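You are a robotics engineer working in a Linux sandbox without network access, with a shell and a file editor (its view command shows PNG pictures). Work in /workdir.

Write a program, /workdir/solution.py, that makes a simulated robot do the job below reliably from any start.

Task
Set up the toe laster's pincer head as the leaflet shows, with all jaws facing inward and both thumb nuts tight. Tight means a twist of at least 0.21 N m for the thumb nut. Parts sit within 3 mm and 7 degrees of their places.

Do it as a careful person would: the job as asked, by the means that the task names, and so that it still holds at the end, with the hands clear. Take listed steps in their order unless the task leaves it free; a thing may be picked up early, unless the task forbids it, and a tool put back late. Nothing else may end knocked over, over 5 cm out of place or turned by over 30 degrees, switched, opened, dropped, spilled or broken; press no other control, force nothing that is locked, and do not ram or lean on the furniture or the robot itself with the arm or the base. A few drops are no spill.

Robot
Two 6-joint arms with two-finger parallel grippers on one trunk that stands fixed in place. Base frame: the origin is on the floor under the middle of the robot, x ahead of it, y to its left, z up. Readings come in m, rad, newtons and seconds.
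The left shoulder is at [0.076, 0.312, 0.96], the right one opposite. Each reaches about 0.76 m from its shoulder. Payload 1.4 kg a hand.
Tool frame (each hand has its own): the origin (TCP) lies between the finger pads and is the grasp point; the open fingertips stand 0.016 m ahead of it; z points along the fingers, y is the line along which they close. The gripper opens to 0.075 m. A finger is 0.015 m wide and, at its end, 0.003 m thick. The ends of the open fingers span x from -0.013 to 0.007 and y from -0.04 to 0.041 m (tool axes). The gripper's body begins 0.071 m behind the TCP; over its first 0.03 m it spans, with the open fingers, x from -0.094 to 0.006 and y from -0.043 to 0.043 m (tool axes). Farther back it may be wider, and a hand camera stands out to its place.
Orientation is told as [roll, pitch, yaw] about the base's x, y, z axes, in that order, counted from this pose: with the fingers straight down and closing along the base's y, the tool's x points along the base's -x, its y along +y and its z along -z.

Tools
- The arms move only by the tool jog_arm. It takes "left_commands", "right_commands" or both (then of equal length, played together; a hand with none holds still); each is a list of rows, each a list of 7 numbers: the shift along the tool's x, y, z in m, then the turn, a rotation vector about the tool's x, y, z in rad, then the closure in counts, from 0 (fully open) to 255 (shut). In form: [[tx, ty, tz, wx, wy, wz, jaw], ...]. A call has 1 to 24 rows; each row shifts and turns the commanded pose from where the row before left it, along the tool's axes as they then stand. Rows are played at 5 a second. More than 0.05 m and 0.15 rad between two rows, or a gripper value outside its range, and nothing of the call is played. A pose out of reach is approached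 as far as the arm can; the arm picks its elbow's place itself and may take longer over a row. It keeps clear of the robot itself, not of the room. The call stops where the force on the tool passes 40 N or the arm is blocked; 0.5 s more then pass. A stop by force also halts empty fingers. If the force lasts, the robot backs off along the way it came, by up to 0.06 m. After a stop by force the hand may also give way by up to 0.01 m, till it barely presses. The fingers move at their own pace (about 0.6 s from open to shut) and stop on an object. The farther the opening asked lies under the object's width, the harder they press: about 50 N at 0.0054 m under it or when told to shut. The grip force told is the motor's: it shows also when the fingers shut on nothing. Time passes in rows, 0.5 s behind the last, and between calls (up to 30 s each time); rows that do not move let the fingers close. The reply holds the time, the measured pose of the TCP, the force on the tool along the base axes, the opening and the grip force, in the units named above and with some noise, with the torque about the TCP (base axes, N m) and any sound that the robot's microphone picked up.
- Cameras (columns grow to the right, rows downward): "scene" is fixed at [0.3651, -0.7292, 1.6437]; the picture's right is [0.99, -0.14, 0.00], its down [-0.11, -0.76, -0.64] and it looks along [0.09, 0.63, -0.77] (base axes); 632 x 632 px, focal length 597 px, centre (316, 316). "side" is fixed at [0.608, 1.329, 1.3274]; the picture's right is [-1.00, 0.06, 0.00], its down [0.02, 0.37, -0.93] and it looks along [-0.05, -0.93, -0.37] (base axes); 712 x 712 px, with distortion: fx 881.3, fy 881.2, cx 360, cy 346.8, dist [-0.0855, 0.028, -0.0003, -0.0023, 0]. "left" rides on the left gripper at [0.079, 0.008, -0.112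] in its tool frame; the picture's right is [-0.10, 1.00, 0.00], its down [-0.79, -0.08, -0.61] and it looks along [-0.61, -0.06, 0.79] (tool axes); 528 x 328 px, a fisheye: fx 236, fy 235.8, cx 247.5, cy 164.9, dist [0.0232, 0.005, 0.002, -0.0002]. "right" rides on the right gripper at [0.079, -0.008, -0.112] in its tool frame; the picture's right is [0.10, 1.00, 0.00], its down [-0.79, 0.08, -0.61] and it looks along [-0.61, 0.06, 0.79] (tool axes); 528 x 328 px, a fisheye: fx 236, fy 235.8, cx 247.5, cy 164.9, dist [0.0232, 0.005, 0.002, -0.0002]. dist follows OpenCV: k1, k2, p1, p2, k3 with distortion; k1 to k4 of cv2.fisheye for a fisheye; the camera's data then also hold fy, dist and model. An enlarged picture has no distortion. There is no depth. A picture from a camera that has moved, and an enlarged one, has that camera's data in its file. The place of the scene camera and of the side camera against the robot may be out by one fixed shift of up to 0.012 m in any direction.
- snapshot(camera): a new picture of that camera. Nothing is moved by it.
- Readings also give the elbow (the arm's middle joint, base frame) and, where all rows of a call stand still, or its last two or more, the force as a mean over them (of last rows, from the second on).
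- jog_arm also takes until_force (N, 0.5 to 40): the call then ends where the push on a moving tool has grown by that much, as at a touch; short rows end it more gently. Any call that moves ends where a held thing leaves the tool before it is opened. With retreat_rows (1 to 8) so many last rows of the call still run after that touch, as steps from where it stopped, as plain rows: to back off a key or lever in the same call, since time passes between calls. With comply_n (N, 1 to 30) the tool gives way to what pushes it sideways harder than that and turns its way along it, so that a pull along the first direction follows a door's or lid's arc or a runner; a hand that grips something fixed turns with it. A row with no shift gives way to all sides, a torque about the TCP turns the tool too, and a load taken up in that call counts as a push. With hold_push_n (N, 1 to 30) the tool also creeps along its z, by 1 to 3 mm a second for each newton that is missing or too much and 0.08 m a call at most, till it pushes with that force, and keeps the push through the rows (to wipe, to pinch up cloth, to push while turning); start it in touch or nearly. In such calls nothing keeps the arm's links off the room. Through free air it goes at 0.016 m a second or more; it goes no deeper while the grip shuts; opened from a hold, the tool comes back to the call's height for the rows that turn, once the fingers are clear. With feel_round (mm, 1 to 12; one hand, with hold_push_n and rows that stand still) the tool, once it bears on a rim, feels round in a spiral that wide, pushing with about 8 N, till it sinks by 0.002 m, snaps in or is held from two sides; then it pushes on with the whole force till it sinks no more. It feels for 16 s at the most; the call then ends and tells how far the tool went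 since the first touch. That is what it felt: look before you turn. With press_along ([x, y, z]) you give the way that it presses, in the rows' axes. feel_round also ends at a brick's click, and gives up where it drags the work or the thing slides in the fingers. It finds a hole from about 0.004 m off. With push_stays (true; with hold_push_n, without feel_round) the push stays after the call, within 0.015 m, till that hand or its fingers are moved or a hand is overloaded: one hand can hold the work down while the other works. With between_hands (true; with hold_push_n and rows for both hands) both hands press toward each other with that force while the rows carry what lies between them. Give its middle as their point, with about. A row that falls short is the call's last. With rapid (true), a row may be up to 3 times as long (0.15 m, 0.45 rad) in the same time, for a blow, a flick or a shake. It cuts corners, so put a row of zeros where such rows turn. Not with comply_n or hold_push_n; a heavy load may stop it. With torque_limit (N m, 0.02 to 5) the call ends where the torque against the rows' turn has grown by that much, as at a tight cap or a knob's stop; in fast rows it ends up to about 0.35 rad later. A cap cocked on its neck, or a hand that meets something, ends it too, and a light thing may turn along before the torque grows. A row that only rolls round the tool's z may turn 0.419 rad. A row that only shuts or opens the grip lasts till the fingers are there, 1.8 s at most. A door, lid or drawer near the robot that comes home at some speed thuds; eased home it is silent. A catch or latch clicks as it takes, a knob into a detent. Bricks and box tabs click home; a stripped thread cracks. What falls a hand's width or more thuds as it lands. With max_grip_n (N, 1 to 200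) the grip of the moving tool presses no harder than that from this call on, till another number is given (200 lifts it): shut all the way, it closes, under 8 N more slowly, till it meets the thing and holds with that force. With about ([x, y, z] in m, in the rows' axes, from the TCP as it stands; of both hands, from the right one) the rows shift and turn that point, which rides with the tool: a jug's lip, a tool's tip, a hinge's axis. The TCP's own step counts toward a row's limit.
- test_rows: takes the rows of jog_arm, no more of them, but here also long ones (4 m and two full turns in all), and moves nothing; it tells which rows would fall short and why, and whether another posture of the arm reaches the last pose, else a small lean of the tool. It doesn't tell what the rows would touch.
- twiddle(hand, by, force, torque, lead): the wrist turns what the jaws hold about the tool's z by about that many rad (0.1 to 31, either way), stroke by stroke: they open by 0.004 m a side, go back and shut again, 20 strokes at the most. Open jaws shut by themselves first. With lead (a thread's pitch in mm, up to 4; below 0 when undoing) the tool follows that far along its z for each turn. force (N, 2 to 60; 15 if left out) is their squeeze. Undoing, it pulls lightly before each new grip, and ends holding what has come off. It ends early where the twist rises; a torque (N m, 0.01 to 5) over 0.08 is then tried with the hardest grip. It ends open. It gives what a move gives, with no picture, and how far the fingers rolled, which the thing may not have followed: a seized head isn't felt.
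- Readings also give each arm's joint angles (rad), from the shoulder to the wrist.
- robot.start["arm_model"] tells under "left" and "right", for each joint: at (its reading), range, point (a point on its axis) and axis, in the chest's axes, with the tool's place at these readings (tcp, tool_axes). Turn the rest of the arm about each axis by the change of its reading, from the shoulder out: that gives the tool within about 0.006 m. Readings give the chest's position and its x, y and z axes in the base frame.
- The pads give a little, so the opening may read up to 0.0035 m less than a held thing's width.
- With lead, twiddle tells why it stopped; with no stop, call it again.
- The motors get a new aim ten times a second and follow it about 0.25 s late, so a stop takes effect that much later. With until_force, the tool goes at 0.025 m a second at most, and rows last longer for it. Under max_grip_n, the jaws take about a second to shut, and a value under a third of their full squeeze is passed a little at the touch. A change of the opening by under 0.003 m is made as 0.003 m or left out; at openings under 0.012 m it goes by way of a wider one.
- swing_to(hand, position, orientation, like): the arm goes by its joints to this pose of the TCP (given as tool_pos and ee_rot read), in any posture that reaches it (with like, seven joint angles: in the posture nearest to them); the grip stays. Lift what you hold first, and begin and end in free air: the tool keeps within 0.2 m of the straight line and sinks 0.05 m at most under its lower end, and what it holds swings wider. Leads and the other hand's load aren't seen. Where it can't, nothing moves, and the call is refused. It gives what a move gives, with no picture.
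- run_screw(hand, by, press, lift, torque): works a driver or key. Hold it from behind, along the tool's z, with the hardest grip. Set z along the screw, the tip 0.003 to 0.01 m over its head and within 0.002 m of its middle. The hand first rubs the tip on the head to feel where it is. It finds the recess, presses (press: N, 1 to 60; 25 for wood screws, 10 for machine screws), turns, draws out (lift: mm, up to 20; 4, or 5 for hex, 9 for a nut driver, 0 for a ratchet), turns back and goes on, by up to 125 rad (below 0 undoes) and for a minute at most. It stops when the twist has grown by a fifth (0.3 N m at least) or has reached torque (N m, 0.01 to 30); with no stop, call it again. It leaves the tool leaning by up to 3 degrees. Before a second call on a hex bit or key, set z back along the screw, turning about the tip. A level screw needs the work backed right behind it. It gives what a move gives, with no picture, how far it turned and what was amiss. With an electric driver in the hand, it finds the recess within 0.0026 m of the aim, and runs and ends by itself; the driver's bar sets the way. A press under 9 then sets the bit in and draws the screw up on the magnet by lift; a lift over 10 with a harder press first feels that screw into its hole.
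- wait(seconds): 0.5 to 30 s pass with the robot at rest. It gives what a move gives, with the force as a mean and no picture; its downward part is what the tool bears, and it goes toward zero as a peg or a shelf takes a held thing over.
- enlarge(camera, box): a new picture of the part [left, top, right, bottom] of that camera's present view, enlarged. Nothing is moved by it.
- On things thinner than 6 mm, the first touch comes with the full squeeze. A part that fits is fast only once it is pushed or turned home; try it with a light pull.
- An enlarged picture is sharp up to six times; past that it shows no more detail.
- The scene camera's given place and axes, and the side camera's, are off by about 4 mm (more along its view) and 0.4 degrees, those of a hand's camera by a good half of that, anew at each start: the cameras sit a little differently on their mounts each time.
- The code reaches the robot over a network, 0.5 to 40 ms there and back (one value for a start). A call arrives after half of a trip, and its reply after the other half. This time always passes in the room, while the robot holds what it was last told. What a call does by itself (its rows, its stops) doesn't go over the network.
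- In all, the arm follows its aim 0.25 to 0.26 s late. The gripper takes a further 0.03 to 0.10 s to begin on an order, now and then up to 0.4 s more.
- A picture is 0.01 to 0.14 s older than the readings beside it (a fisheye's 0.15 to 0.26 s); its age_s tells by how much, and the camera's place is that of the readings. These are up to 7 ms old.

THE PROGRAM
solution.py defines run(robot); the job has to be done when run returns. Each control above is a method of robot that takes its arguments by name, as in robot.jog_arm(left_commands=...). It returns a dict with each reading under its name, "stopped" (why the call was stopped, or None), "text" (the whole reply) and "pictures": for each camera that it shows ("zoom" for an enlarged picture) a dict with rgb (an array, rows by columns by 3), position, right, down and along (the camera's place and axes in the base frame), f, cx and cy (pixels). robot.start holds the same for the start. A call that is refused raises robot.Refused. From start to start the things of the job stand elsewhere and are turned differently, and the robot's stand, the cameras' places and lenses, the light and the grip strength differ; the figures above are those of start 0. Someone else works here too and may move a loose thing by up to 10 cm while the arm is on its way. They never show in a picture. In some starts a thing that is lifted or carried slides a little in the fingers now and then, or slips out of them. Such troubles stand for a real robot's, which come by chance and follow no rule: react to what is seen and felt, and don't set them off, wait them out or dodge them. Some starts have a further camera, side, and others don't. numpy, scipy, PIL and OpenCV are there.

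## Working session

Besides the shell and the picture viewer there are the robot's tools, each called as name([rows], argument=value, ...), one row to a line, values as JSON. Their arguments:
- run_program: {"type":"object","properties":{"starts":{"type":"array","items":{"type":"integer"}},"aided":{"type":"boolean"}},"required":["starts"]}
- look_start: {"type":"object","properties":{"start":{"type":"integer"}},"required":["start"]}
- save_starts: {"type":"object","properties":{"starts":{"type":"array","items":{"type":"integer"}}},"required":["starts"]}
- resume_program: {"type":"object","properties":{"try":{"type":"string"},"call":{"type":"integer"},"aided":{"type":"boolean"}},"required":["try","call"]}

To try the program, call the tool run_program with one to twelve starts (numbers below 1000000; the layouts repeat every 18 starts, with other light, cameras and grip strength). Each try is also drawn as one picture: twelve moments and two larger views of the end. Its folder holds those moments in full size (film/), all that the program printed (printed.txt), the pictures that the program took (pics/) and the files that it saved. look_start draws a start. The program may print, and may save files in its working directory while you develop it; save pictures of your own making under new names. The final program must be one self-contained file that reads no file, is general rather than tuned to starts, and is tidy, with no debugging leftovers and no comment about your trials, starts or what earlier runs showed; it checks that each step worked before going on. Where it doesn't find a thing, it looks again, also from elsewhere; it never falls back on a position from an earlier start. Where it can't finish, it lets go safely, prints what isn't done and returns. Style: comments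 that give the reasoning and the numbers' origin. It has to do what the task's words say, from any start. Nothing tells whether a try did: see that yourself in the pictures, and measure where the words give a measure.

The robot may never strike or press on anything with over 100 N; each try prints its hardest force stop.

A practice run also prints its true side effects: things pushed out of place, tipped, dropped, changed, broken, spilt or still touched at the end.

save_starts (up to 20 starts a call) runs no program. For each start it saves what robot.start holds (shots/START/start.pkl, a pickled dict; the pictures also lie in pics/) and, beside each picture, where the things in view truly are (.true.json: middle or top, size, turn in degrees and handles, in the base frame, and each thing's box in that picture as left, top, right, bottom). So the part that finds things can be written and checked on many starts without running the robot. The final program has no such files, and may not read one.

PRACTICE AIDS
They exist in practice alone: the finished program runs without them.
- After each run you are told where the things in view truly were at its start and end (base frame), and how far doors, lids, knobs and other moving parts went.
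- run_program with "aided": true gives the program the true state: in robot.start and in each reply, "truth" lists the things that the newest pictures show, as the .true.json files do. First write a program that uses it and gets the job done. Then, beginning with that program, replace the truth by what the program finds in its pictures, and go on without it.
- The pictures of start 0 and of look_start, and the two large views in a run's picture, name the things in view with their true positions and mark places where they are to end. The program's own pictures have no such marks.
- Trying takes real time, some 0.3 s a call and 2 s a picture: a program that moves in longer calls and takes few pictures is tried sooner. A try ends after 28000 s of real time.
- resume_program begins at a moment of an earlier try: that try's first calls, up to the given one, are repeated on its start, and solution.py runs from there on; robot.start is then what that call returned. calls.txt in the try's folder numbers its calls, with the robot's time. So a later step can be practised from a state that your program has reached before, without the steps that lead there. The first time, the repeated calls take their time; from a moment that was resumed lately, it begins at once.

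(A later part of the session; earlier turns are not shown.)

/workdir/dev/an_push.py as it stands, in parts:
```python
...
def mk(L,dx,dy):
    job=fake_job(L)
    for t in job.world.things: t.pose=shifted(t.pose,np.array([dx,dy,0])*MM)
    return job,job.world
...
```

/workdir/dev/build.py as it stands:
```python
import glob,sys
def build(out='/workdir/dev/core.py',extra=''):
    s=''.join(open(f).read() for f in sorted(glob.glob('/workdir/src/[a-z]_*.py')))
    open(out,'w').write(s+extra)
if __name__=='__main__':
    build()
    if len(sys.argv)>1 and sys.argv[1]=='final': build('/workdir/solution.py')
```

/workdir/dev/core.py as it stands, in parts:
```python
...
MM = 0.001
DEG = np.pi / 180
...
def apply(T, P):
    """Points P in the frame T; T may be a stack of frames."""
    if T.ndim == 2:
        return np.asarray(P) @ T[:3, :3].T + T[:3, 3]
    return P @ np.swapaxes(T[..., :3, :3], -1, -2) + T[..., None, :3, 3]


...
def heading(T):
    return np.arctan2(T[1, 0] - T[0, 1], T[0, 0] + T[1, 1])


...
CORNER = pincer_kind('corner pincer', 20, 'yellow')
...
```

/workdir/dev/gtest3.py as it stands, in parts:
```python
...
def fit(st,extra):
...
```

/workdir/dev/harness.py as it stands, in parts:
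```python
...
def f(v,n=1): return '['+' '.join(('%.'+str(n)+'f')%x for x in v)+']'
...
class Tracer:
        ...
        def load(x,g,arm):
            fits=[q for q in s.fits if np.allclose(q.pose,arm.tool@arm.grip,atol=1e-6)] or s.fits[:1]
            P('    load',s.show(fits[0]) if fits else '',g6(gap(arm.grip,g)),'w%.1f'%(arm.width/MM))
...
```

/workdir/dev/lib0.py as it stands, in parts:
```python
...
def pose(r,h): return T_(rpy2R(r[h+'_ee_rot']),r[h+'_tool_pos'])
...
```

```bash
cd /workdir; cat src/b_models.py; cat dev/probe_part.py; cat dev/probe_full.py; cat dev/plan_test.py
```

```text
# ================================================================ the kit
# All sizes are in mm and were measured on enlarged pictures of the parts, taken from all sides.
# The head's frame: origin under the middle of its base plate, x toward the toe.

SIDEWAYS = frame(np.array([EX, EZ, -EY]).T)     # for outlines drawn in the x-z plane
SOCKETS = [(68, 0, 0)] + [(x, s * y, s * turn) for x, y, turn in
                          [(50.1, 37.8, 47.2), (11.4, 57.3, 77.2), (-31.3, 58.1, 100.5)] for s in (1, -1)]


def peg(outline, tip, z0, z1, chamfer, hide=''):
    return [Prism(outline, z0, z1 - chamfer, False, hide=hide),
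            Prism(outline, z1 - chamfer, z1, False, taper=tip, hide='bs')]


def head_solid():
    outer, inner = np.arccos(-40 / 98), np.arccos(-40 / 63)
    horseshoe = np.vstack([arc(98, 78, -outer, outer, 41, (-12, 0)), arc(63, 43, inner, -inner, 41, (-12, 0))])
    prisms = [Prism(box_ring(250, 270, corner=15), 0, 12, fillet=1, hide='b'),
              Prism(horseshoe, 12, 30, False, [box_ring(18.6, 16.6, (x, y), a) for x, y, a in SOCKETS], hide='bs')]
    for x, top in ((-4, 50), (-95, 40)):
        prisms += [Prism(circle(25, (x, 0)), 12, top, False, hide='b')]
        prisms += peg(box_ring(12, 12, (x, 0)), box_ring(8.8, 8.8, (x, 0)), top, top + 13, 2.8)
    for s in (1, -1):
        prisms += [Prism(circle(16, (98.8, 62 * s)), 12, 88, False, hide='b'),
                   Prism(span(-56, 30, 99 * s, 125 * s), 12, 88, fillet=3, hide='b')]
        for x, top in ((-38, 107), (14, 101)):
            prisms += peg(circle(8.2, (x, 112 * s)), circle(5.2, (x, 112 * s)), 88, top, 1.5, 'bt')
        prisms += [Prism(circle(9.4, (x, 120 * s), 12), 12, 15, False, hide='bs') for x in (110, -110)]
    return Solid(prisms, 2)


def pincer_solid(width):
    """Origin under the foot of the steel shank, jaws toward x."""
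    front = [(9, 48), (17.9, 67.4), (15.6, 71.4), (8, 66.8), (1.2, 48)]
    rear = [(-1.2, 48), (6.4, 67.1), (14, 71.9), (12.2, 73.9), (-2.9, 66), (-9, 48)]
    return Solid([Prism(box_ring(14.8, 12.8), 0, 2.8, False, taper=box_ring(18, 16), hide='ts'),
                  Prism(box_ring(18, 16), 2.8, 30, False), Prism(box_ring(17.6, 15.6), 30, 48, hide='bt')]
                 + [Prism(jaw, -width / 2, width / 2, pose=SIDEWAYS) for jaw in (front, rear)], 1, 0.1)


def pad_solid():
    """Origin at the mouth of its square socket, the round tip toward x."""
    outline = np.vstack([arc(40, 24, -np.pi / 2, np.pi / 2, 17), [(-32, 23), (-32, -23)]])
    return Solid([Prism(outline, 0, 14, holes=[box_ring(12.6, 12.6)], hide='t'), Prism(outline, 14, 20, hide='b')])


def guide_solid():
    """Origin at the mouth of its square socket; the hollow opens toward x."""
    ring, half = box_ring(28, 54, corner=3), np.arccos(3.45 / 24.2)
    top = np.vstack([[(14, 25.5), (11, 27)], ring[6:18], [(11, -27), (14, -25.5)],
                     arc(24.2, 24.2, np.pi + half, np.pi - half, 17, (17.45, 0))])
    return Solid([Prism(ring, 0, 19, holes=[box_ring(12.6, 12.6)], hide='t'), Prism(ring, 19, 20, hide='bt'), Prism(top, 20, 38, hide='b'),
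                  Prism(span(13.9, 14, -22, 22), 19, 20, hide='bs')])


def plate_solid():
    """Origin under the stud's hole, x toward the pin's hole. Turned over, it fits the right side."""
    hollow = arc(98.8, 80, np.arcsin(12.5 / 80), np.arccos(-43.7 / 98.8), 25, (26, -112))
    outline = np.vstack([[(-17.7, 16), (88.3, 16), (154.2, -36.7), (154.2, -99.5)], hollow])
    return Solid([Prism(outline, 0, 10, holes=[circle(8.6), circle(8.6, (52, 0))], hide='s')], 2.5, 0.3)


def nut_solid():
    """The knob has twelve sides, near enough to a circle; its collar goes below."""
    return Solid([Prism(circle(29.6, n=28), 5.4, 16, holes=[circle(8.8)]), Prism(circle(17.2), 0, 5.4, hide='t')], 1, 0.3)


def holder_solid():
    """Its sockets lie along the middle line, y; holders differ in how many they have."""
    return Solid([Prism(box_ring(60, 190, corner=5), 0, 20)], 2.5)


def leaflet_solid():
    """The board leans back at 60 degrees on a foot; origin under the middle of its lower edge."""
    return Solid([Prism(span(0, 306, -210, 210), -1, 0, pose=frame(rot(-60 * DEG * EY)), hide='bs'),
                  Prism([(3, 0), (193, 0), (154, 260)], -205, 205, False, pose=SIDEWAYS, hide='bts')], 6)


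# ================================================================ the hand
# Tool frame; read off pictures of the gripper taken square-on against a millimetre grid.

# Sections through one finger: z, its -x edge, its +x edge, its thickness.
FINGER = [(16, -6.5, 6.5, 3), (0, -18, 6.5, 5.5), (-20, -34, 6.5, 10), (-37, -53, 6.5, 17), (-48, -71, 7, 21),
          (-57, -96, 7, 24), (-73, -96, 7, 24)]


def finger_solid(s):
    """The finger on the side s of y, as it lies when the hand is shut."""
    return Solid([Prism(span(a1, b1, 0, s * t1), z1, z0, taper=span(a0, b0, 0, s * t0), hide='bt' if z0 < 16 else 'b')
                  for (z0, a0, b0, t0), (z1, a1, b1, t1) in zip(FINGER, FINGER[1:])], 0.6)


FINGERS = {s: finger_solid(s) for s in (1, -1)}
PALM = Solid([Prism(span(-96, 7, -42, 42), -93, -57), Prism(circle(59, (-44, 0), 12), -200, -93)])
HAND_CAMERA = Solid([Prism(span(72, 103, -20, 20), -139, -108), Prism(span(-15, 72, -13, 13), -131, -120)])
# The wrist motor stands out forward from the link that carries the roll joint.
WRIST = Solid([Prism(span(30, 100, -34, 34), -34, 45), Prism(span(-35, 35, -38, 38), 0, 105)])
FOREARM = Solid([Prism([(-45, -40), (45, -40), (280, 20), (280, 100), (20, 100)], -45, 45, pose=SIDEWAYS)])
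UPPER_ARM = Solid([Prism(span(-50, 50, -55, 55), -45, 305)])
# Base frame: the plate that carries both arms, and their two feet. The robot keeps clear of itself by its
# readings, so the plate is taken 10 mm larger.
TRUNK = Solid([Prism(span(-83, 176, -430, 430), 780, 870)] + [Prism(circle(120, (60, y)), 860, 1000) for y in (300, -300)])
import os
os.environ['OMP_NUM_THREADS']=os.environ['OPENBLAS_NUM_THREADS']='1'
import sys
sys.path.insert(0,'/workdir/dev')
from harness import *
SEATS=[7,8,9,10]
def run(robot):
    data=[]
    def prepare(job):
        fill=job.fill;seats=job.world.seats
        job.fill=lambda seat:(fill(seat) or True) if seats.index(seat) in SEATS else True
        job.foresee=lambda seat:None
        for arm in job.arms:
            for name in ('play','set_aim'):
                def fn(*a,o=getattr(arm,name),arm=arm,name=name,**k):
                    q0=arm.q;x=o(*a,**k)
                    data.append((arm.side,name,x,arm.aim.copy(),arm.q.copy(),q0,np.r_[arm.reply[arm.side+'_force'],arm.reply[arm.side+'_torque']],arm.load and arm.load.kind.name,arm.grip,arm.lag.copy(),k.get('rest',1)))
                    return x
                setattr(arm,name,fn)
    main(robot,prepare)
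    pickle.dump(data,open('moves.pkl','wb'))
import os
os.environ['OMP_NUM_THREADS']=os.environ['OPENBLAS_NUM_THREADS']='1'
import sys
sys.path.insert(0,'/workdir/dev')
from harness import *
def run(robot):
    main(robot)
from util import *
heads=pickle.load(open('/workdir/dev/heads.pkl','rb'));leaflets=pickle.load(open('/workdir/dev/leaflets.pkl','rb'))
def fake_job(L):
    job=Job(FakeRobot(L));w=job.world
    w.head=Thing(HEAD,frame(None,(*heads[L][:2,3],BENCH)));w.leaflet=Thing(LEAFLET,leaflets[L])
    w.things=[w.head,w.leaflet]+[t for t in things_from(layout_truth(L)) if t.kind is not LEAFLET]
    return job
def play(job,seat):
    s='';w=job.world
    for it in range(16):
        before=list(w.things)
        try: m=job.choose(seat)
        except Setback as e:
            w.things=before
            t=[t for t in w.things if t.kind is seat.kind and not t.seat and (t.kind is not PLATE or t.pose[2,2]*seat.pose[2,2]>0)]
            if not t: return s+'none'
            t=t[0];rel=job.relief(t)
            s+='FAIL'+str([[int(np.isfinite(grip_costs(a,t.kind,t.kind.grips,p,rel,sp)).sum()) for a in job.arms] for p,sp in ((t.pose,TO_PICK),(seat.goal(w.head.pose),TO_LET_GO))]).replace(' ','')
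            t.pose=w.head.pose@seat.pose;t.seat=seat;seat.thing=t;return s
        tl=lambda T:np.degrees(np.arccos(-(T@m.grip)[2,2]))
        if m.thing.kind is not seat.kind: s+='('+m.thing.kind.name[:2]+')'
        s+=f"{m.arm.side[0].upper()}{m.cost:.1f}"+(('d' if m.opening else 'p')+'%.0f@%.0f/%.0f'%(norm(m.stroke)/MM,np.degrees(np.arctan2(*m.stroke[1::-1])),np.degrees(np.arccos(-m.start[2,2]))) if type(m).__name__=='Push' else f'/{tl(m.end):.0f}')
        m.thing.pose=m.end
        if getattr(m,'last',0):
            m.thing.seat=seat;seat.thing=m.thing
            if seat.kind is NUT:
                a,st=plan_stroke(job.arms,w.head.pose@seat.pose,job.relief(m.thing));s+='~%s%d'%(a.side[0],len(st)) if a else '~NONE'
            return s
        s+='>'
    return s
if __name__=='__main__':
  for L in sys.argv[1:]:
    n,dx,dy=(list(map(int,L.split(':')))+[0,0])[:3]
    t0=time.time();job=fake_job(n)
    for t in job.world.things: t.pose=shifted(t.pose,np.array([dx,dy,0])*MM)
    print(f'{L}: '+' '.join(seat.kind.name.split()[0][:2]+':'+play(job,seat) for seat in job.world.seats),f'{time.time()-t0:.0f}s',flush=True)
```

```bash
cd /workdir; cat dev/harness.py; cat dev/an_top.py; cat dev/an_push.py; cat dev/an_load.py; cat dev/probe_drag.py
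```

```text
from util import *
import traceback,builtins
LOG=None
def P(*a,**k): builtins.print(*a,file=LOG,flush=True)
def f(v,n=1): return '['+' '.join(('%.'+str(n)+'f')%x for x in v)+']'
def g6(x): return f(np.r_[x[:3]/MM,x[3:]/DEG])
def pos(T): return f(T[:3,3]/MM,0)+'y%.0f'%(heading(T)/DEG)+('' if T[2,2]>.998 else 'T%.0f'%np.degrees(np.arccos(T[2,2].clip(-1,1))))
class Counting:
    def __init__(s,r): s.r=r;s.n=0;s.start=r.start;s.Refused=r.Refused;s.t=0
    def __getattr__(s,name):
        fn=getattr(s.r,name)
        def call(**k):
            s.n+=1;x=fn(**k);s.t=x.get('time',s.t)
            if x.get('stopped'): P('      STOP#%d'%s.n,name,x['stopped'][:150])
            for key in x:
                if 'out of reach' in key: P('      SHORT#%d'%s.n,key[:5],str(x[key])[:150])
            if 'sound' in x.get('text','').lower() or 'hear' in x.get('text','').lower(): P('      SOUND#%d'%s.n,[l for l in x['text'].split('\n') if 'sound' in l.lower() or 'hear' in l.lower()])
            return x
        return call
class Tracer:
    """dev-only wrappers: log and draw what the job does"""
    def __init__(s,job):
        s.job=job;s.n=0;s.t0=time.time();w=job.world;r=job.robot;s.last=None
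        def wrap(obj,name,after=None,before=None):
            o=getattr(obj,name)
            def fn(*a,**k):
                c=before(*a,**k) if before else None
                x=o(*a,**k)
                if after: after(x,c,*a,**k)
                return x
            setattr(obj,name,fn)
        s.wrap=wrap
        def judged(fit,c,view,kind,_,screens): fit.view,fit.screens=view,screens;s.fits.append(fit)
        s.fits=[];wrap(w,'judge',judged)
        def stamp(): return '#%d t%.0f r%.0f'%(r.n,r.t,time.time()-s.t0)
        def head(fit,c,view,shift,turn):
            if shift<5: s.last=(view,fit);P('    head m%.2f'%fit.match,fit.points,g6(gap(fit.pose,w.head.pose,HEAD.solid.middle)))
        wrap(w,'sight_head',head)
        def nearby(x,c,a):
            view,fit=s.last;img=draw(view,HEAD.solid,x,screens=w.screens(view,w.head))
            if a.load: draw(view,a.load.kind.solid,a.tool@a.grip,img,(0,0,255),screens=w.screens(view,a.load))
            P('     ',s.save(img))
        wrap(job,'head_nearby',nearby)
        def sight(fit,c,cam,thing,*a,**k):
            if cam in job.arms or fit.score<.4: P('    sight',thing.kind.name,s.show(fit),g6(gap(fit.pose,thing.pose,thing.kind.solid.middle)))
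        wrap(w,'sight',sight)
        def load(x,g,arm):
            fits=[q for q in s.fits if np.allclose(q.pose,arm.tool@arm.grip,atol=1e-6)] or s.fits[:1]
            P('    load',s.show(fits[0]) if fits else '',g6(gap(arm.grip,g)),'w%.1f'%(arm.width/MM))
        wrap(job,'sight_load',load,lambda arm:(s.fits.clear(),arm.grip)[1])
        def scanned(x,before,view):
            new=[t for t in w.things if t not in before];img=draw(view,HEAD.solid,w.head.pose)
            for t in w.things[1:]: draw(view,t.kind.solid,t.pose,img,(0,255,0) if t in new else (255,0,0),screens=w.screens(view,t))
            P('  scan',getattr(view.camera,'name',None) or view.camera.side,s.save(img),stamp(),'missing',[k.name for k in w.missing()])
            for t in new:
                fits=[q for q in s.fits if q.pose is t.pose];P('    +',t.kind.name,pos(t.pose),s.show(fits[0]) if fits and (view.camera in job.arms or fits[0].score<.5) else '')
        wrap(w,'scan',scanned,lambda view:(s.fits.clear(),list(w.things))[1])
        def ways(m,c,things,seat,*a,**k):
            if m is None: return P('  NO WAY',seat.kind.name,stamp())
            tl=lambda T:np.degrees(np.arccos(-(T@m.grip)[2,2]))
            P('  way',m.thing.kind.name,m.arm.side,'held' if m.arm.load else pos(m.start),'cost %.1f tilt %.0f>%.0f'%(m.cost,tl(m.start),tl(m.end)),'w%.0f'%(m.width/MM),'seat' if m.last else 'stop '+pos(m.end),stamp())
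        wrap(job,'ways',ways)
        wrap(job,'push',None,lambda m:P('  PUSH',m.thing.kind.name,m.arm.side,pos(m.thing.pose),'->',pos(m.end),'cost %.1f'%m.cost,'tool',pos(m.start),stamp()))
        wrap(job,'shed',None,lambda arm:P('  SHED',stamp()))
        o_ins=job.inspect
        def inspect(thing,seat,*a,**k):
            s.fits.clear()
            try: o_ins(thing,seat,*a,**k)
            finally:
                b=max(s.fits,key=lambda q:q.score,default=None)
                if b: P('   inspect',thing.kind.name,s.show(b),g6(gap(b.pose,w.head.pose@seat.pose,thing.kind.solid.middle)),stamp())
        job.inspect=inspect
        wrap(job,'gauge_arm',lambda x,c,arm:P('gauged',arm.side,x,pos(w.head.pose),stamp()))
        wrap(job,'find_fixtures',lambda x,c:P('fixtures',pos(w.head.pose),pos(w.leaflet.pose),[h[0] for h in job.homes.values()],stamp()))
        wrap(job,'fill',None,lambda seat:P('FILL',seat.kind.name,stamp()))
        wrap(job,'prove_tight',lambda x,c,arm,*a:P('   prove',x,stamp()))
        for arm in job.arms: s.trace_arm(arm)
    def trace_arm(s,arm):
        for name in ('line','settle','sink'):
            def after(r,c,goal,*a,name=name,**k):
                pt=arm.grip[:3,3] if arm.load else (0,0,0)
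                P('     ',name,'%.1f'%(r*1000) if name=='sink' else int(bool(r)),g6(gap(goal,arm.tool,pt)),'F',f(arm.reply[arm.side+'_force'],0))
            s.wrap(arm,name,after)
        def played(r,c,aims,rest=1,**k):
            if sys._getframe(2).f_code.co_name=='twist' or 'torque_limit' in k: P('       tz %.2f'%arm.reply[arm.side+'_torque'][2],len(aims),'w%.1f'%(arm.width/MM))
        s.wrap(arm,'play',played)
    def save(s,img):
        s.n+=1;cv2.imwrite('v%03d.jpg'%s.n,img);return 'v%03d'%s.n
    def show(s,fit):
        if not hasattr(fit,'view'): return 'nofit'
        return s.save(draw(fit.view,fit.kind.solid,fit.pose,screens=fit.screens))+' s%.2f m%.2f f%.2f n%d'%(fit.score,fit.match,fit.fill,fit.points)
def traced(robot):
    global LOG
    LOG=open('o.txt','w');core.print=P
    job=Job(Counting(robot));Tracer(job);return job
def main(robot,prepare=None):
    job=traced(robot)
    try:
        if prepare: prepare(job)
        job.run()
    except Exception: P(traceback.format_exc())
    P('END #%d t%.0f'%(job.robot.n,job.robot.t))
from an_push import *
az,pitch,lean=np.mgrid[0:360:10,25:56:5,-15:16:15].reshape(3,-1)
R=np.vstack([Rotation.from_euler('ZXY',np.c_[az,lean,s*pitch]*DEG).as_matrix()@DOWN for s in (1,-1)])
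A=np.tile(np.eye(4),(len(R),1,1));A[:,:3,:3]=R
for L,dx,dy in ((10,8,-3),(10,14,4),(6,10,0)):
  job,w=mk(L,dx,dy);t=max((t for t in w.things if t.kind is NUT),key=lambda t:t.pose[0,3]);rel=job.relief()
  for opening,s in ((0,0),(OPEN,1),(OPEN,-1),(0.04,1),(0.04,-1)):
    corner=TIP+s*(opening/2+1.5*MM)*EY-6.5*MM*np.sign(A[:,2,:1])*EX
    T=shifted(A,t.pose[:3,3]+0.019*EZ-apply(A,corner[:,None])[:,0]);arm=job.arms[1]
    J=arm.joints_for(np.array([T,backed(T,APPROACH)]));k=np.flatnonzero(arm.slack(J).min(0)>0.06);c=[len(k)]
    for m in (Relief.TIGHT,Relief.FAIR,Relief.AMPLE):
        for q in J: k=k[rel.clear(arm_points(arm,q[k],opening),(m[0],0.5))]
        c.append((len(k),round(J[0,k,2].max(initial=0),2)))
    print(L,dx,opening,s,c)
from plan_test import *
def dbg(job,t):
    relief,with_it=job.relief(t),job.relief()
    for way,poses,opening,T,dis in slides(t,relief):
        whole=min(len(poses),2)*PUSH_STEP*way+PUSH_GAP*way*(opening==0);s=''
        for arm in job.arms:
            joints=arm.joints_for(np.array([T,shifted(T,whole),backed(T,APPROACH),shifted(T,whole/2)]));k=np.flatnonzero(arm.slack(joints).min(0)>0.06);c=[len(k)]
            for n,(q,among) in enumerate(zip(joints,(with_it,relief)*2)):
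                P=arm_points(arm,q[k],opening)
                if n!=2: P[(P[...,0]<TRUNK.corners[:,0].max()+6*MM)&(P[...,2]<TRUNK.corners[:,2].min()),2]=9
                k=k[among.clear(P,Relief.TIGHT)];c.append(len(k))
            s+=str(c)
        print('%.0f'%np.degrees(np.arctan2(way[1],way[0])),opening,len(poses),len(T),s,np.array([pick_cost(job.arms,t.kind,p,relief) for p in poses[:4]]).round(1))
def mk(L,dx,dy):
    job=fake_job(L)
    for t in job.world.things: t.pose=shifted(t.pose,np.array([dx,dy,0])*MM)
    return job,job.world
if __name__=='__main__':
    job,w=mk(11,-8,0);dbg(job,min((t for t in w.things if t.kind is CORNER),key=lambda t:t.pose[0,3]))
    job,w=mk(10,8,-3);dbg(job,max((t for t in w.things if t.kind is NUT),key=lambda t:t.pose[0,3]))
from util import *
for run in sys.argv[1:]:
    D=pickle.load(open(f'/workdir/runs/{run}/moves.pkl','rb'));print(run,len(D))
    rows=[]
    for side,name,ok,aim,q,q0,w,load,grip,lag,rest in D:
        if not ok or not rest: continue
        tau=jacobian(side,q,(0,0,0)).T@w
        unit_tau=np.zeros(6)
        if load:
            c=apply(grip,KINDS[load].solid.skin(2).mean(0));unit_tau=jacobian(side,q,c)[2]
        rows.append((load or '',aim-q,tau,unit_tau,np.sign(q-q0)*(abs(q-q0)>0.003),name))
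    lead=np.array([r[1] for r in rows]);tau=np.array([r[2] for r in rows]);U=np.array([r[3] for r in rows]);way=np.array([r[4] for r in rows]);k=np.array([r[0] for r in rows])
    print('kp',np.array([-(tau[:,j]@lead[:,j])/(lead[:,j]@lead[:,j]) for j in range(6)]),'corr',np.array([np.corrcoef(tau[:,j],lead[:,j])[0,1] for j in range(6)]))
    for j in range(6):
        m=way[:,j]!=0
        X=np.c_[way[:,j],np.ones(len(k)),U[:,j]*(k=='wiper plate'),U[:,j]*(k=='insole pad'),U[:,j]*(k=='last guide')][m]
        c=np.linalg.lstsq(X,lead[m,j],rcond=None)[0]
        print(j,'fric,bias (mrad), plate,pad,guide (rad/m)',c[:2]*1000,c[2:],'res %.1f'%(np.std(X@c-lead[m,j])*1000),'Urange',U[k=='wiper plate',j].min().round(2),U[k=='wiper plate',j].max().round(2))
import os
os.environ['OMP_NUM_THREADS']=os.environ['OPENBLAS_NUM_THREADS']='1'
import sys
sys.path.insert(0,'/workdir/dev')
from harness import *
import harness
def drag(job,thing,spot,stroke,press,mu):
    w=job.world;relief=job.relief(thing)
    tips=apply(ATTITUDES,np.vstack([FINGER_POINTS,FINGER_POINTS*[1,-1,1]]));low=tips[...,2].min(1,keepdims=True)
    near=tips[...,2]<low+1*MM;touch=(tips*near[...,None]).sum(1)/near.sum(1)[:,None];touch[:,2]=low[:,0]
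    T=shifted(ATTITUDES,apply(thing.pose,spot)-touch);best=[]
    for arm in job.arms:
        J=arm.joints_for(np.array([backed(T,APPROACH),T,shifted(T,stroke)]));sl=arm.slack(J).min(0)
        for m,extra in ((Relief.AMPLE,0),(Relief.FAIR,.4),(Relief.TIGHT,1)):
            k=np.flatnonzero(sl>0.06)
            for q in J: k=k[relief.clear(arm_points(arm,q[k],0),m)]
            best+=[(extra+np.arccos(-T[n,2,2])+ramp(sl[n],.35,.05),arm.side,n) for n in k]
    harness.P('DRAG',thing.kind.name,len(best),min(best,default=None))
    if not best: return
    c,side,n=min(best);arm=[a for a in job.arms if a.side==side][0];start=T[n]
    job.park(but=arm);job.rise(arm,job.relief());arm.open_to(0,max_grip_n=10)
    job.travel(arm,arm.solve(backed(start,APPROACH),0),job.relief())
    fit=w.sight(arm,thing);start=shifted(start,gap(fit.pose,thing.pose,spot)[:3]*[1,1,0]);thing.pose=fit.pose
    arm.line(shifted(start,3*MM*EZ));arm.settle(shifted(start,MM*EZ),TIP,within=1.0,tries=5)
    arm.bear(-press*EZ);harness.P('pressed',g6(gap(start,arm.tool,TIP)))
    arm.thrust=-press*EZ+mu*(press+thing.kind.weight)*unit(stroke)
    arm.line(shifted(arm.tool,stroke),pace=0.006)
    arm.bear(np.zeros(3));arm.line(shifted(arm.tool,0.01*EZ));arm.line(backed(arm.tool,APPROACH))
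    before=thing.pose;w.forget(thing);job.search();new=min([t for t in w.things if t.kind is thing.kind],key=lambda t:norm(t.middle-thing.middle))
    harness.P('RESULT',thing.kind.name,'tilt %.0f'%np.degrees(np.arccos(-start[2,2])),f(stroke/MM,0),g6(gap(new.pose,before,spot)))
def run(robot):
    job=traced(robot)
    try:
        job.survey();w=job.world
        drag(job,max((t for t in w.things if t.kind is NUT),key=lambda t:t.pose[0,3]),np.array([0,0,16])*MM,np.array([0,-0.06,0]),3,0.4)
        drag(job,[t for t in w.things if t.kind is PAD][0],np.array([0,0,20])*MM,np.array([-0.02,0.05,0]),3,0.4)
        drag(job,[t for t in w.things if t.kind is PLATE and t.pose[2,2]<0][0],np.array([76,-27,0])*MM,np.array([0.0,0.04,0]),6,0.4)
        drag(job,[t for t in w.things if t.kind is PLATE and t.pose[2,2]>0][0],np.array([76,-27,10])*MM,np.array([-0.06,0.0,0]),6,0.4)
    except Exception: harness.P(traceback.format_exc())
```

```bash
cd /workdir/runs; ls -d 0[34]*_* | tail -22 | tr '\n' ' '; echo; for d in $(ls -d 0[34]*_* | tail -22); do [ -f $d/o.txt ] && awk '/^FILL/{k=$2}/^  way/{k=$2}/^    load/{for(i=1;i<=NF;i++){if($i~/^n[0-9]+$/)n=substr($i,2);if($i~/^s[0-9]/)s=substr($i,2)};print k,s,n}' $d/o.txt; done > /tmp/loads.txt; python3 - <<'E'
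import numpy as np,collections
D=collections.defaultdict(list)
for l in open('/tmp/loads.txt'):
    p=l.split()
    if len(p)==3: D[p[0]].append((float(p[1]),int(p[2])))
for k,v in D.items():
    v=np.array(v);print(k,len(v),'score',np.percentile(v[:,0],[2,10,25,50,90]).round(2),'n',np.percentile(v[:,1],[2,10,25,50,90]))
E
```

```text
030_start13 031_start6 032_start6 033_start6 034_start6 035_start6 036_start6 037_start6 038_start6 039_start13 039_start7 040_start108 040_start112 040_start118 040_start119 040_start123 040_start125 041_start119 042_start13 042_start4 043_start118 
thumb 65 score [0.54 0.57 0.59 0.64 0.67] n [105.56 130.4  145.   149.   165.6 ]
toe 43 score [0.61 0.71 0.72 0.74 0.78] n [280.52 288.6  333.   361.   421.6 ]
corner 82 score [0.6  0.66 0.7  0.73 0.78] n [155.24 281.1  304.   348.5  444.8 ]
side 132 score [0.48 0.62 0.66 0.71 0.79] n [195.58 242.7  278.   327.   441.  ]
insole 48 score [0.27 0.33 0.44 0.69 0.88] n [139.88 142.7  175.   181.   187.  ]
last 43 score [0.68 0.73 0.78 0.81 0.87] n [191.68 193.8  205.5  246.   270.  ]
wiper 597 score [0.08 0.09 0.09 0.1  0.74] n [ 93.36 173.   181.   189.   219.  ]
```

```bash
cd /workdir; cat src/c_vision.py
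```

```text
# ================================================================ pictures

class View:
    """An undistorted picture, and the camera's pose in the base frame (z along the view)."""

    def __init__(self, picture, pose=None):
        self.rgb = picture['rgb']
        self.f = picture['f']
        self.centre = np.array([picture['cx'], picture['cy']]) - 0.5    # pixel 0 spans 0 to 1
        self.size = np.array(self.rgb.shape[1::-1])
        self.pose = told_pose(picture) if pose is None else pose
        self.soft = cv2.GaussianBlur(self.rgb.astype(np.float32), (0, 0), 0.9)
        self.maps, self.paints = {}, {}

    def project(self, P):
        C = apply(inv(self.pose), P)
        return C[..., :2] / np.maximum(C[..., 2:], 0.01) * self.f + self.centre

    def within(self, uv, margin=5):
        return (uv > margin).all(-1) & (uv < self.size - 1 - margin).all(-1)

    def scale(self, p):
        """Pixels to the metre at that point."""
        return self.f / max((p - self.pose[:3, 3]) @ self.pose[:3, 2], 0.03)

    def rays(self, uv):
        xy = (np.asarray(uv) - self.centre) / self.f
        return unit(np.concatenate([xy, np.ones(xy.shape[:-1] + (1,))], -1)) @ self.pose[:3, :3].T

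    def on_level(self, uv, z):
        d = self.rays(uv)
        return self.pose[:3, 3] + d * (z - self.pose[2, 3]) / np.minimum(d[..., 2:], -0.05)

    def edge_points(self, solid, T, screens=(), every=1):
        """The solid's edge points that show in this picture, past the screening (solid, pose) pairs:
        their places on the solid, their pixels, the edge's normal there, and whether it is the outline
        of a painted face (the normal then points outward)."""
        eye = self.pose[:3, 3]
        k, P, out = solid.seen_from(apply(inv(T), eye), every)
        W = apply(T, P)
        uv = self.project(W)
        along = self.project(apply(T, P + 0.1 * MM * solid.along[k])) - uv
        # An edge that points at the camera has no direction in the picture.
        ok = self.within(uv) & (norm(along) > 0.025 * MM * self.scale(apply(T, solid.middle)))
        ok[ok] = ~hidden(W[ok] + 0.5 * MM * unit(eye - W[ok]), eye, screens)
        n = unit(along)[:, ::-1] * [-1, 1]
        outward = ((self.project(apply(T, P + 0.1 * MM * out)) - uv) * n).sum(1)
        n[outward < 0] *= -1
        return P[ok], uv[ok], n[ok], (solid.painted[k] & (outward != 0))[ok]

    def steps_across(self, uv, n, reach):
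        """Along each normal, +-reach pixels: how much each pixel looks like an edge, and the edge's place."""
        s = np.arange(-reach - 1, reach + 2, dtype=np.float32)
        line = uv[:, None] + s[:, None] * n[:, None]
        rows = 0
        for aside in (-2, 0, 2):
            X = (line + aside * (n[:, None, ::-1] * [-1, 1])).astype(np.float32)
            rows = rows + cv2.remap(self.soft, X[..., 0], X[..., 1], cv2.INTER_LINEAR, None, cv2.BORDER_REPLICATE) / 3
        rise = (rows[:, 2:] - rows[:, :-2]) / 2
        g = norm(rise)
        a, b, c = g[:, :-2], g[:, 1:-1], g[:, 2:]
        peak = (b > a) & (b >= c)
        place = s[2:-2] + np.where(peak, 0.5 * (a - c) / (a - 2 * b + c - 1e-9), 0)
        # Contrast is told against the brightness, so that it holds in any light; 3 % a pixel is half an edge.
        contrast = peak * norm(rise / (rows[:, 1:-1] + 25))[:, 1:-1]
        leading = contrast / (contrast.max(1, keepdims=True) + 1e-9)
        return contrast ** 2 / (contrast ** 2 + 0.03 ** 2) * (0.5 + 0.5 * leading), place

    def silhouette(self, solid, T, painted_only=False):
        mask = np.zeros(self.size[::-1], np.uint8)
        for prism in solid.prisms:
            if prism.painted or not painted_only:
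                uv = np.round(self.project(apply(T, prism.corners)).clip(-5000, 5000)).astype(np.int32)
                if prism.convex:
                    cv2.fillConvexPoly(mask, cv2.convexHull(uv), 1)
                    continue
                low, high = np.split(uv, 2)
                for face in [low, high, *np.stack([low, high, np.roll(high, 1, 0), np.roll(low, 1, 0)], 1)]:
                    cv2.fillPoly(mask, [face], 1)
        return mask > 0

    def edge_maps(self, shrink):
        """Eight shrunken pictures of how much each pixel looks like an edge, one for each direction."""
        if shrink not in self.maps:
            small = cv2.resize(np.log(self.soft + 25), None, fx=1 / shrink, fy=1 / shrink, interpolation=cv2.INTER_AREA)
            gx, gy = cv2.Sobel(small, cv2.CV_32F, 1, 0) / 8, cv2.Sobel(small, cv2.CV_32F, 0, 1) / 8
            g = np.array([norm(gx * np.cos(a) + gy * np.sin(a)) for a in np.arange(8) * np.pi / 8], np.float32)
            g = np.maximum(g - np.roll(g, 4, 0), 0) ** 2
            self.maps[shrink] = np.array([cv2.GaussianBlur(e, (0, 0), 0.8) for e in g / (g + 0.05 ** 2)])
        return self.maps[shrink]


def hidden(P, eye, screens):
    """Which of the points the (solid, pose) pairs hide from the eye."""
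    hit = np.zeros(len(P), bool)
    for solid, T in screens:
        back = inv(T)
        hit[~hit] = solid.blocks(apply(back, P[~hit]), apply(back, eye))
    return hit


def told_pose(picture):
    u, _, v = np.linalg.svd(np.array([picture['right'], picture['down'], picture['along']]).T)
    return frame(u @ v, picture['position'])


def box_around(u, v, half, lens):
    """The box to enlarge, or None if its middle is not in the picture."""
    h, w = lens['rgb'].shape[:2]
    half = max(half, 28)    # more than some six times enlarged, a picture shows no more
    if 0 < u < w and 0 < v < h:
        return [int(max(u - half, 0)), int(max(v - half, 0)), int(min(u + half, w)), int(min(v + half, h))]
    return None


class Fit:
    """A pose found in pictures. match: the share of the shape's edges that the pictures bear out.
    weight: the information that they gave on (shift, turn) about the solid's middle, in base axes."""

    def __init__(self, pose, match=0.0, points=0, weight=None):
        self.pose, self.match, self.points, self.weight = pose, match, points, weight
        self.kind, self.score, self.fill = None, 0.0, 0.0


def leeway(shift, turn, axes=np.eye(3), lever=np.zeros(3)):
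    """The information in 'within so many mm along, and degrees about, these axes', where the turn is
    about a point that lies at `lever` from the solid's middle."""
    J = np.block([[axes.T, axes.T @ np.cross(lever, np.eye(3))], [np.zeros((3, 3)), axes.T]])
    return J.T / np.r_[np.multiply(shift, MM * np.ones(3)), np.multiply(turn, DEG * np.ones(3))] ** 2 @ J


def refine(views, solid, T, prior, screens=(), reach=2.0, anchor=None):
    """Draws the pose T onto the edges in the pictures, from up to `reach` mm away. The prior holds it
    to the anchor (T itself if none)."""
    anchor = T if anchor is None else anchor
    fit = Fit(T)
    for share in (1, 0.6, 0.3, 0):
        found = []
        for view in views:
            P, uv, n, _ = view.edge_points(solid, T, screens)
            if len(P):
                px = int(np.clip(share * reach * MM * view.scale(apply(T, solid.middle)), 4, 30))
                found.append((view, P, uv, n, px, *view.steps_across(uv, n, px)))
        if sum(len(f[1]) for f in found) < 12:
            return Fit(T)
        for narrow in (2, 2.5, 3, 4):
            middle = apply(T, solid.middle)
            H, b, match = np.zeros((6, 6)), np.zeros(6), []
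            for view, P, uv, n, px, strength, place in found:
                W = apply(T, P)
                now = ((view.project(W) - uv) * n).sum(1)
                sigma = max(px / narrow, 1.2)
                vote = strength * np.exp(-0.5 * ((place - now[:, None]) / sigma) ** 2)
                best = np.arange(len(P)), vote.argmax(1)
                w = vote[best] / (vote.sum(1) + 0.15) * strength[best]
                C = apply(inv(view.pose), W)
                g = (np.c_[n, -(n * C[:, :2] / C[:, 2:]).sum(1)] * view.f / C[:, 2:]) @ view.pose[:3, :3].T
                J = np.c_[g, np.cross(W - middle, g)]
                # Points along one edge err together: about eight of them count as one measurement.
                Jw = J.T * w / sigma ** 2 / 8
                H += Jw @ J
                b += Jw @ (place[best] - now)
                match.append(vote[best])
            T = nudged(T, np.linalg.solve(H + prior, b + prior @ gap(anchor, T, solid.middle)), middle)
        # A straight line in the picture fits the long sides of anything, so the edges of the direction
        # that fares worst count as much again as a third of all.
        match, normals = np.concatenate(match), np.vstack([f[3] for f in found])
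        facing = (normals @ arc(1, 1, 0, 0.75 * np.pi, 4).T) ** 4 + 0.02
        fit = Fit(T, 0.75 * match.mean() + 0.25 * (match @ facing / facing.sum(0)).min(), len(match), H)
    return fit


def search(view, solid, poses, reach, paint=None, screens=(), keep=4, on_level=True):
    """Slides each pose over the picture by up to `reach` mm, and gives the best few where they fit best.
    paint: a picture of how much each pixel has the solid's colour."""
    scale = view.scale(apply(poses[0], solid.middle))
    shrink = int(np.clip(round(max(solid.radius, reach * MM) * scale / 40), 1, 6))
    r = int(reach * MM * scale / shrink) + 1
    maps = view.edge_maps(shrink)
    if paint is not None:
        # The outline of a painted face also counts where the colour ends in its direction.
        small = cv2.GaussianBlur(cv2.resize(paint, maps.shape[:0:-1], interpolation=cv2.INTER_AREA), (0, 0), 1)
        gx, gy = cv2.Sobel(small, cv2.CV_32F, 1, 0) / 3, cv2.Sobel(small, cv2.CV_32F, 0, 1) / 3
        ends = [-gx * np.cos(a) - gy * np.sin(a) for a in np.arange(16) * np.pi / 8]
        maps = np.concatenate([maps, 0.5 * np.tile(maps, (2, 1, 1)) + np.array(ends, np.float32)])
    windows = sliding_window_view(np.pad(maps, ((0, 0), (r + 1, r + 1), (r + 1, r + 1)), constant_values=0.1),
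                                  (2 * r + 1, 2 * r + 1), (1, 2))
    ranked = []
    for T in poses:
        _, uv, n, painted = view.edge_points(solid, T, screens, max(1, len(solid.P) // 400))
        if len(uv) < 10:
            continue
        way = np.round(np.arctan2(n[:, 1], n[:, 0]) * 8 / np.pi).astype(int)
        layer = np.where(painted & (paint is not None), 8 + way % 16, way % 8)
        x, y = np.round((uv + 0.5) / shrink - 0.5).astype(int).T + 1
        # The few extra points in the count keep a shape of which little shows from winning by luck.
        score = windows[layer, y, x].sum(0) / (len(x) + 10)
        dy, dx = np.unravel_index(score.argmax(), score.shape)
        middle = apply(T, solid.middle)
        to = view.project(middle) + shrink * np.array([dx - r, dy - r])
        if on_level:
            T = shifted(T, view.on_level(to, middle[2]) - middle)
        else:
            eye = view.pose[:3, 3]
            turn = swing_onto(middle - eye, view.rays(to))
            T = frame(turn, eye - turn @ eye) @ T
        ranked.append((score.max(), T))
    return [T for _, T in sorted(ranked, key=lambda e: -e[0])[:keep]]
```

```bash
cd /workdir/dev; export OMP_NUM_THREADS=1 OPENBLAS_NUM_THREADS=1; python3 build.py; cat > t11.py <<'E'
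from an_push import *
job,w=mk(11,0,0)
for t in w.things: print(t.kind.name,(t.pose[:3,3]/MM).round(0),round(heading(t.pose)/DEG))
t=min((t for t in w.things if t.kind is CORNER),key=lambda t:t.pose[0,3])
print(apply(t.pose,t.kind.solid.corners)[:,0].min())
E
python3 t11.py; grep -E 'gauged|corner pincer|PUSH|STOP|SHORT' /workdir/runs/040_start119/o.txt | head -30 | cut -c1-170; cat topview.py | head -30
```

```text
head [385. -50. 740.] 0
leaflet [633. -68. 740.] 5
corner pincer [ 320. -493.  740.] -53
corner pincer [181.  39. 740.] -47
insole pad [402. 391. 740.] -114
last guide [ 449. -217.  740.] -28
pincer holder [ 254. -320.  740.] -172
pincer holder [225. 193. 740.] -173
side pincer [ 248. -265.  746.] -172
side pincer [234. 125. 746.] -173
side pincer [228. 170. 746.] -173
side pincer [217. 262. 746.] -173
thumb nut [ 568. -201.  740.] -138
thumb nut [568. -93. 740.] 160
toe pincer [ 241. -149.  740.] 126
wiper plate [ 352. -419.  750.] 0
wiper plate [462. 143. 740.] -163
0.16734802098510773
gauged left 9 [385 -54 740]y0 #26 t48 r43
gauged right 9 [385 -53 740]y0 #48 t95 r88
    + corner pincer [322 -495 740]y-52 
    + corner pincer [181 35 740]y-47 
FILL corner pincer #109 t147 r164
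  way corner pincer right [322 -495 740]y-52 cost 3.8 tilt 23>24 w18 seat #109 t147 r169
    sight corner pincer v011 s0.68 m0.70 f0.82 n422 [0.1 0.5 1.0 0.1 0.1 -0.2]
  way corner pincer right held cost 0.8 tilt 23>23 w18 seat #121 t167 r187
   inspect corner pincer v019 s0.76 m0.79 f0.62 n356 [-0.1 0.0 0.9 0.1 -0.1 0.0] #145 t192 r222
FILL corner pincer #145 t192 r222
  NO WAY corner pincer #145 t192 r225
Setback: no grip takes the corner pincer to its place.
  scan left v020 #163 t213 r258 missing ['corner pincer']
    + corner pincer [181 35 740]y-47 
  NO WAY corner pincer #166 t223 r270
Setback: no grip takes the corner pincer to its place.
  scan left v022 #181 t234 r299 missing ['corner pincer']
    + corner pincer [181 35 740]y-47 
  NO WAY corner pincer #184 t245 r312
Setback: no grip takes the corner pincer to its place.
  scan left v024 #199 t256 r336 missing ['corner pincer']
    + corner pincer [181 35 740]y-47 
  NO WAY corner pincer #202 t266 r349
Setback: no grip takes the corner pincer to its place.
  scan left v026 #218 t277 r377 missing ['corner pincer']
    + corner pincer [181 35 740]y-47 
  NO WAY corner pincer #221 t288 r390
Setback: no grip takes the corner pincer to its place.
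  scan left v028 #237 t303 r421 missing ['corner pincer']
    + corner pincer [181 35 740]y-47 
from util import *
def topview(things,title='',extra=()):
    img=np.full((420,600,3),235,np.uint8);S=450
    f=lambda P:np.c_[300-P[:,1]*S,400-P[:,0]*S]
    cols={'red':(0,0,255),'yellow':(0,170,220),'green':(0,130,0),'cream':(170,170,170),'wood':(90,140,190),'black':(0,0,0),'white':(200,150,200),'blue':(220,120,0)}
    for solid,T,c in [(TRUNK,np.eye(4),(90,90,90))]+[(t.kind.solid,t.pose,cols[t.kind.colour]) for t in things if t.pose is not None]:
        for p in solid.prisms:
            uv=f(apply(T,p.corners));uv=cv2.convexHull((uv*16).astype(np.int32)) if p.convex or solid is LEAFLET.solid else (uv[:len(uv)//2]*16).astype(np.int32)
            cv2.polylines(img,[uv],True,c,1,cv2.LINE_AA,4)
    for y in (.3,-.3): cv2.circle(img,tuple(f(np.array([[.06,y]]))[0].astype(int).tolist()),int(.53*S),(180,180,180),1)
    cv2.putText(img,str(title),(5,20),0,.7,(0,0,0),2);return img
if __name__=='__main__':
    heads=pickle.load(open('heads.pkl','rb'))
    mont([topview(things_from(layout_truth(L))+[Thing(HEAD,heads[L])],L) for L in map(int,sys.argv[1:])],3,'/workdir/view/a.png')
```

```bash
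cd /workdir; ls dev | tr '\n' ' '; echo; find runs -maxdepth 2 -name '*.pkl' | tr '\n' ' '; echo; for d in runs/039* runs/04*; do echo $d $(grep -E '^(fixtures|gauged)' $d/o.txt | cut -c1-40); done; python3 - <<'E'
import pickle,numpy as np
h=pickle.load(open('/workdir/dev/heads.pkl','rb'))
print({k:(h[k][:2,3]*1000).round(0).tolist() for k in (13,7,0,4,10,11,15,17)})
E
```

```text
__pycache__ an_duck.py an_fine.py an_load.py an_nut10.py an_push.py an_rake.py an_skew.py an_top.py an_trunk.py brief.sh build.py cal cal1.py cal2.py cal3.py cal_007_start3.pkl cal_007_start5.pkl cal_007_start8.pkl core.py e1.py e2.py ed.py emu.py fit_head.py fit_head2.py fit_parts.py geom_old.py gtest.py gtest2.py gtest3.py hard.py harness.py head_fit.pkl head_fit2.pkl heads.pkl leaflets.pkl lib0.py mont.py mos mv.py plan_test.py plot.py probe_drag.py probe_full.py probe_part.py probe_trunk.py rect.py refit.py showlog.py steps.py steps2.py steps3.py steps4.py survey_test.py t.py t11.py topview.py truth.py util.py vis0.py vm.py 
runs/024_start5/mv.pkl runs/042_start4/moves.pkl runs/014_start5/s3.pkl runs/014_start5/s1.pkl runs/014_start5/s0.pkl runs/014_start5/s2.pkl runs/019_start5/under.pkl runs/035_start6/D.pkl runs/020_start5/s7.pkl runs/020_start5/s10.pkl runs/020_start5/s8.pkl runs/020_start5/s0.pkl runs/038_start6/D.pkl runs/006_start5/log.pkl runs/021_start5/s12.pkl runs/021_start5/n.pkl runs/036_start6/D.pkl runs/041_start119/res.pkl runs/008_start5/log.pkl runs/042_start13/moves.pkl runs/034_start6/D.pkl runs/030_start13/guard.pkl runs/012_start17/g.pkl runs/018_start5/s7.pkl runs/018_start5/s8.pkl runs/037_start6/D.pkl runs/012_start5/g.pkl runs/033_start6/D.pkl runs/006_start15/log.pkl runs/007_start5/log.pkl runs/017_start5/mv.pkl 
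runs/039_start13 fixtures [383 -59 740]y0 [618 -82 743]y4 gauged left 9 [384 -57 740]y-0 #26 t48 r gauged right 9 [387 -56 740]y0 #48 t101
runs/039_start7 fixtures [429 -101 740]y-0 [682 -103 742 gauged left 9 [431 -102 740]y-0 #25 t41 gauged right 9 [432 -101 740]y-0 #47 t90
runs/040_start108 fixtures [593 -44 740]y1 [825 -48 741]y2 gauged left 9 [597 -45 740]y1 #24 t39 r3 gauged right 9 [596 -45 740]y0 #46 t87 r
runs/040_start112 fixtures [378 -157 740]y-0 [637 -230 741 gauged left 9 [379 -156 740]y-0 #24 t39 gauged right 9 [383 -155 740]y-0 #45 t86
runs/040_start118 fixtures [540 -104 740]y0 [787 -149 736] gauged left 9 [543 -104 740]y0 #25 t40 r gauged right 9 [542 -103 740]y0 #48 t89
runs/040_start119 fixtures [390 -55 740]y0 [637 -71 745]y5 gauged left 9 [385 -54 740]y0 #26 t48 r4 gauged right 9 [385 -53 740]y0 #48 t95 r
runs/040_start123 fixtures [394 -10 740]y0 [647 -124 740]y gauged left 9 [389 -8 740]y0 #26 t47 r43 gauged right 9 [388 -6 740]y0 #47 t93 r8
runs/040_start125 fixtures [483 -199 740]y-0 [725 -312 743 gauged left 9 [483 -199 740]y-0 #25 t42 gauged right 9 [482 -200 740]y-0 #47 t89
runs/041_start119
runs/042_start13 fixtures [383 -59 740]y0 [618 -82 743]y4 gauged left 9 [384 -57 740]y0 #26 t48 r4 gauged right 9 [387 -56 740]y0 #48 t100
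runs/042_start4 fixtures [378 -147 740]y0 [632 -205 745] gauged left 9 [379 -148 740]y-0 #24 t41 gauged right 9 [383 -148 740]y0 #45 t91
runs/043_start118 fixtures [540 -104 740]y0 [787 -149 736] gauged left 9 [543 -104 740]y0 #25 t43 r gauged right 9 [542 -103 740]y0 #49 t95
{13: [385.0, -50.0], 7: [435.0, -100.0], 0: [585.0, -50.0], 4: [385.0, -150.0], 10: [535.0, -100.0], 11: [385.0, -50.0], 15: [385.0, 0.0], 17: [485.0, -200.0]}
```

```bash
cd /workdir/dev; cat gtest3.py | head -40; grep -n 'g.pkl' *.py | head
```

```text
import cal2
from harness import *
from scipy.optimize import least_squares
sets=[]
for run,h0 in (('007_start5',(.385,-.0505)),('007_start8',(.435,-.1)),('007_start3',(.385,-.1))):
    Hw,D,mount=cal2.data(run)
    for side in D:
        q=np.array([d[1] for d in D[side]]);seen=np.array([d[2] for d in D[side]]);dr=np.sign(np.diff(q,axis=0,prepend=q[:1]))
        sets.append((run[4:],side,q,dr,seen,mount[side],frame(None,(*h0,BENCH))))
for S,h0 in ((17,(0.485,-0.2005)),):
    d,h=pickle.load(open(f'../runs/012_start{S}/g.pkl','rb'))
    for side in d:
        q,dr,seen,_=map(np.array,zip(*d[side][0]));sets.append((f's{S}',side,q,dr,seen,d[side][1],frame(None,(*h0,BENCH))))
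mid=HEAD.solid.middle
def fit(st,extra):
    _,side,q,dr,seen,mount,H=st;G=gravity_torques(side,q);L0=core.LINKS.copy()
    n={'none':0,'gain':6,'gain0':1,'shift':3,'tilt':2,'links':7,'harm':12,'base':5}[extra]
    def res(x):
        e,y=x[:24],x[24:];j=q+e[:6]+e[6:12]*G-e[12:18]*dr;B=np.eye(4)
        if extra=='gain': j=j+y*(q-q.mean(0))
        if extra=='gain0': j[:,0]+=y[0]*(q-q.mean(0))[:,0]
        if extra=='harm': j=j+y[:6]*np.sin(q)+y[6:]*np.cos(q)
        if extra=='shift': B=frame(None,y*.3)
        if extra=='tilt': B=nudged(B,np.r_[0,0,0,y,0],shoulder(side))
        if extra=='base': B=nudged(B,np.r_[y[:3]*.3,y[3:],0],shoulder(side))
        core.LINKS=L0.copy()
        if extra=='links': core.LINKS[[1,2,3,3,4,1,4],[0,2,0,2,2,1,0]]+=y*.2
        T=B@tool_at(side,j)@nudged(mount,e[18:])@seen;core.LINKS=L0
        m=np.c_[(apply(T,mid[None])[:,0]-apply(H,mid))/(.6*MM),Rotation.from_matrix(T[:,:3,:3]).as_rotvec()/(.12*DEG)]
        return np.r_[m.ravel(),(e-Arm.USUAL)/Arm.SPREAD,y/0.03]
    r=least_squares(res,np.r_[Arm.USUAL,np.zeros(n)],x_scale=.01,loss='soft_l1',f_scale=2);return r.cost,r.x[24:],r.x[:24]
for st in sets:
    R={e:fit(st,e) for e in ('none','gain0','gain','harm','shift','tilt','base','links')}
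    print(st[0],st[1],len(st[2]),' '.join(f'{e}:{r[0]:.0f}' for e,r in R.items()),'| gain%',f(R['gain'][1]*100),'base',f(np.r_[R['base'][1][:3]*300,R['base'][1][3:]/DEG]),'links',f(R['links'][1]*200))
gtest.py:5:    d,h=pickle.load(open(f'../runs/012_start{S}/g.pkl','rb'));r=FakeRobot(S);arms=[Arm(r,s) for s in MIRROR]
gtest2.py:3:    d,h=pickle.load(open(f'../runs/012_start{S}/g.pkl','rb'));files=sorted(glob.glob(f'../runs/012_start{S}/pics/*zoom.png'))[1:]
gtest3.py:11:    d,h=pickle.load(open(f'../runs/012_start{S}/g.pkl','rb'))
showlog.py:5:    for r in runs: L+=pickle.load(open(f'/workdir/runs/{r}/log.pkl','rb'))
vis0.py:78:        for p in pickle.load(open(f'/workdir/runs/{r}/log.pkl','rb')): p['run']=r;L.append(p)
```

```bash
cd /workdir/dev; export OMP_NUM_THREADS=1 OPENBLAS_NUM_THREADS=1; sed -e 's/e,y=x\[:24\],x\[24:\]/e,y=x[:24],x[24:]/' -e 's/Arm.USUAL/Arm.USUAL[:24]/g; s/Arm.SPREAD/Arm.SPREAD[:24]/g' -e '/^for st in sets/,$d' gtest3.py > gtest4.py; cat >> gtest4.py <<'E'
for st in sets:
    R={e:fit(st,e) for e in ('none','tilt','base')}
    print(st[0],st[1],len(st[2]),' '.join(f'{e}:{r[0]:.0f}' for e,r in R.items()),'base',f(np.r_[R['base'][1][:3]*300,R['base'][1][3:]/DEG]))
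E
timeout 500 python3 gtest4.py
```

```text
start5 left 75 none:283 tilt:168 base:164 base [-0.1 0.4 -3.2 -0.1 -0.7]
start5 right 76 none:1652 tilt:1571 base:180 base [-21.6 1.7 -2.8 -0.0 -0.4]
start8 left 70 none:420 tilt:175 base:110 base [4.4 -2.6 -0.3 0.0 -1.1]
start8 right 63 none:1362 tilt:1337 base:1252 base [-4.4 1.2 -1.8 0.2 -0.8]Traceback (most recent call last):
  File "/workdir/dev/gtest4.py", line 33, in <module>
    R={e:fit(st,e) for e in ('none','tilt','base')}
         ~~~^^^^^^
  File "/workdir/dev/gtest4.py", line 16, in fit
    _,side,q,dr,seen,mount,H=st;G=gravity_torques(side,q);L0=core.LINKS.copy()
                                  ~~~~~~~~~~~~~~~^^^^^^^^
  File "/workdir/dev/core.py", line 662, in gravity_torques
    frames = links(side, q)
  File "/workdir/dev/core.py", line 614, in links
    angle = (np.asarray(q) - ZERO) * senses(side)
             ~~~~~~~~~~~~~~^~~~~~
ValueError: operands could not be broadcast together with shapes (0,) (6,) 
```

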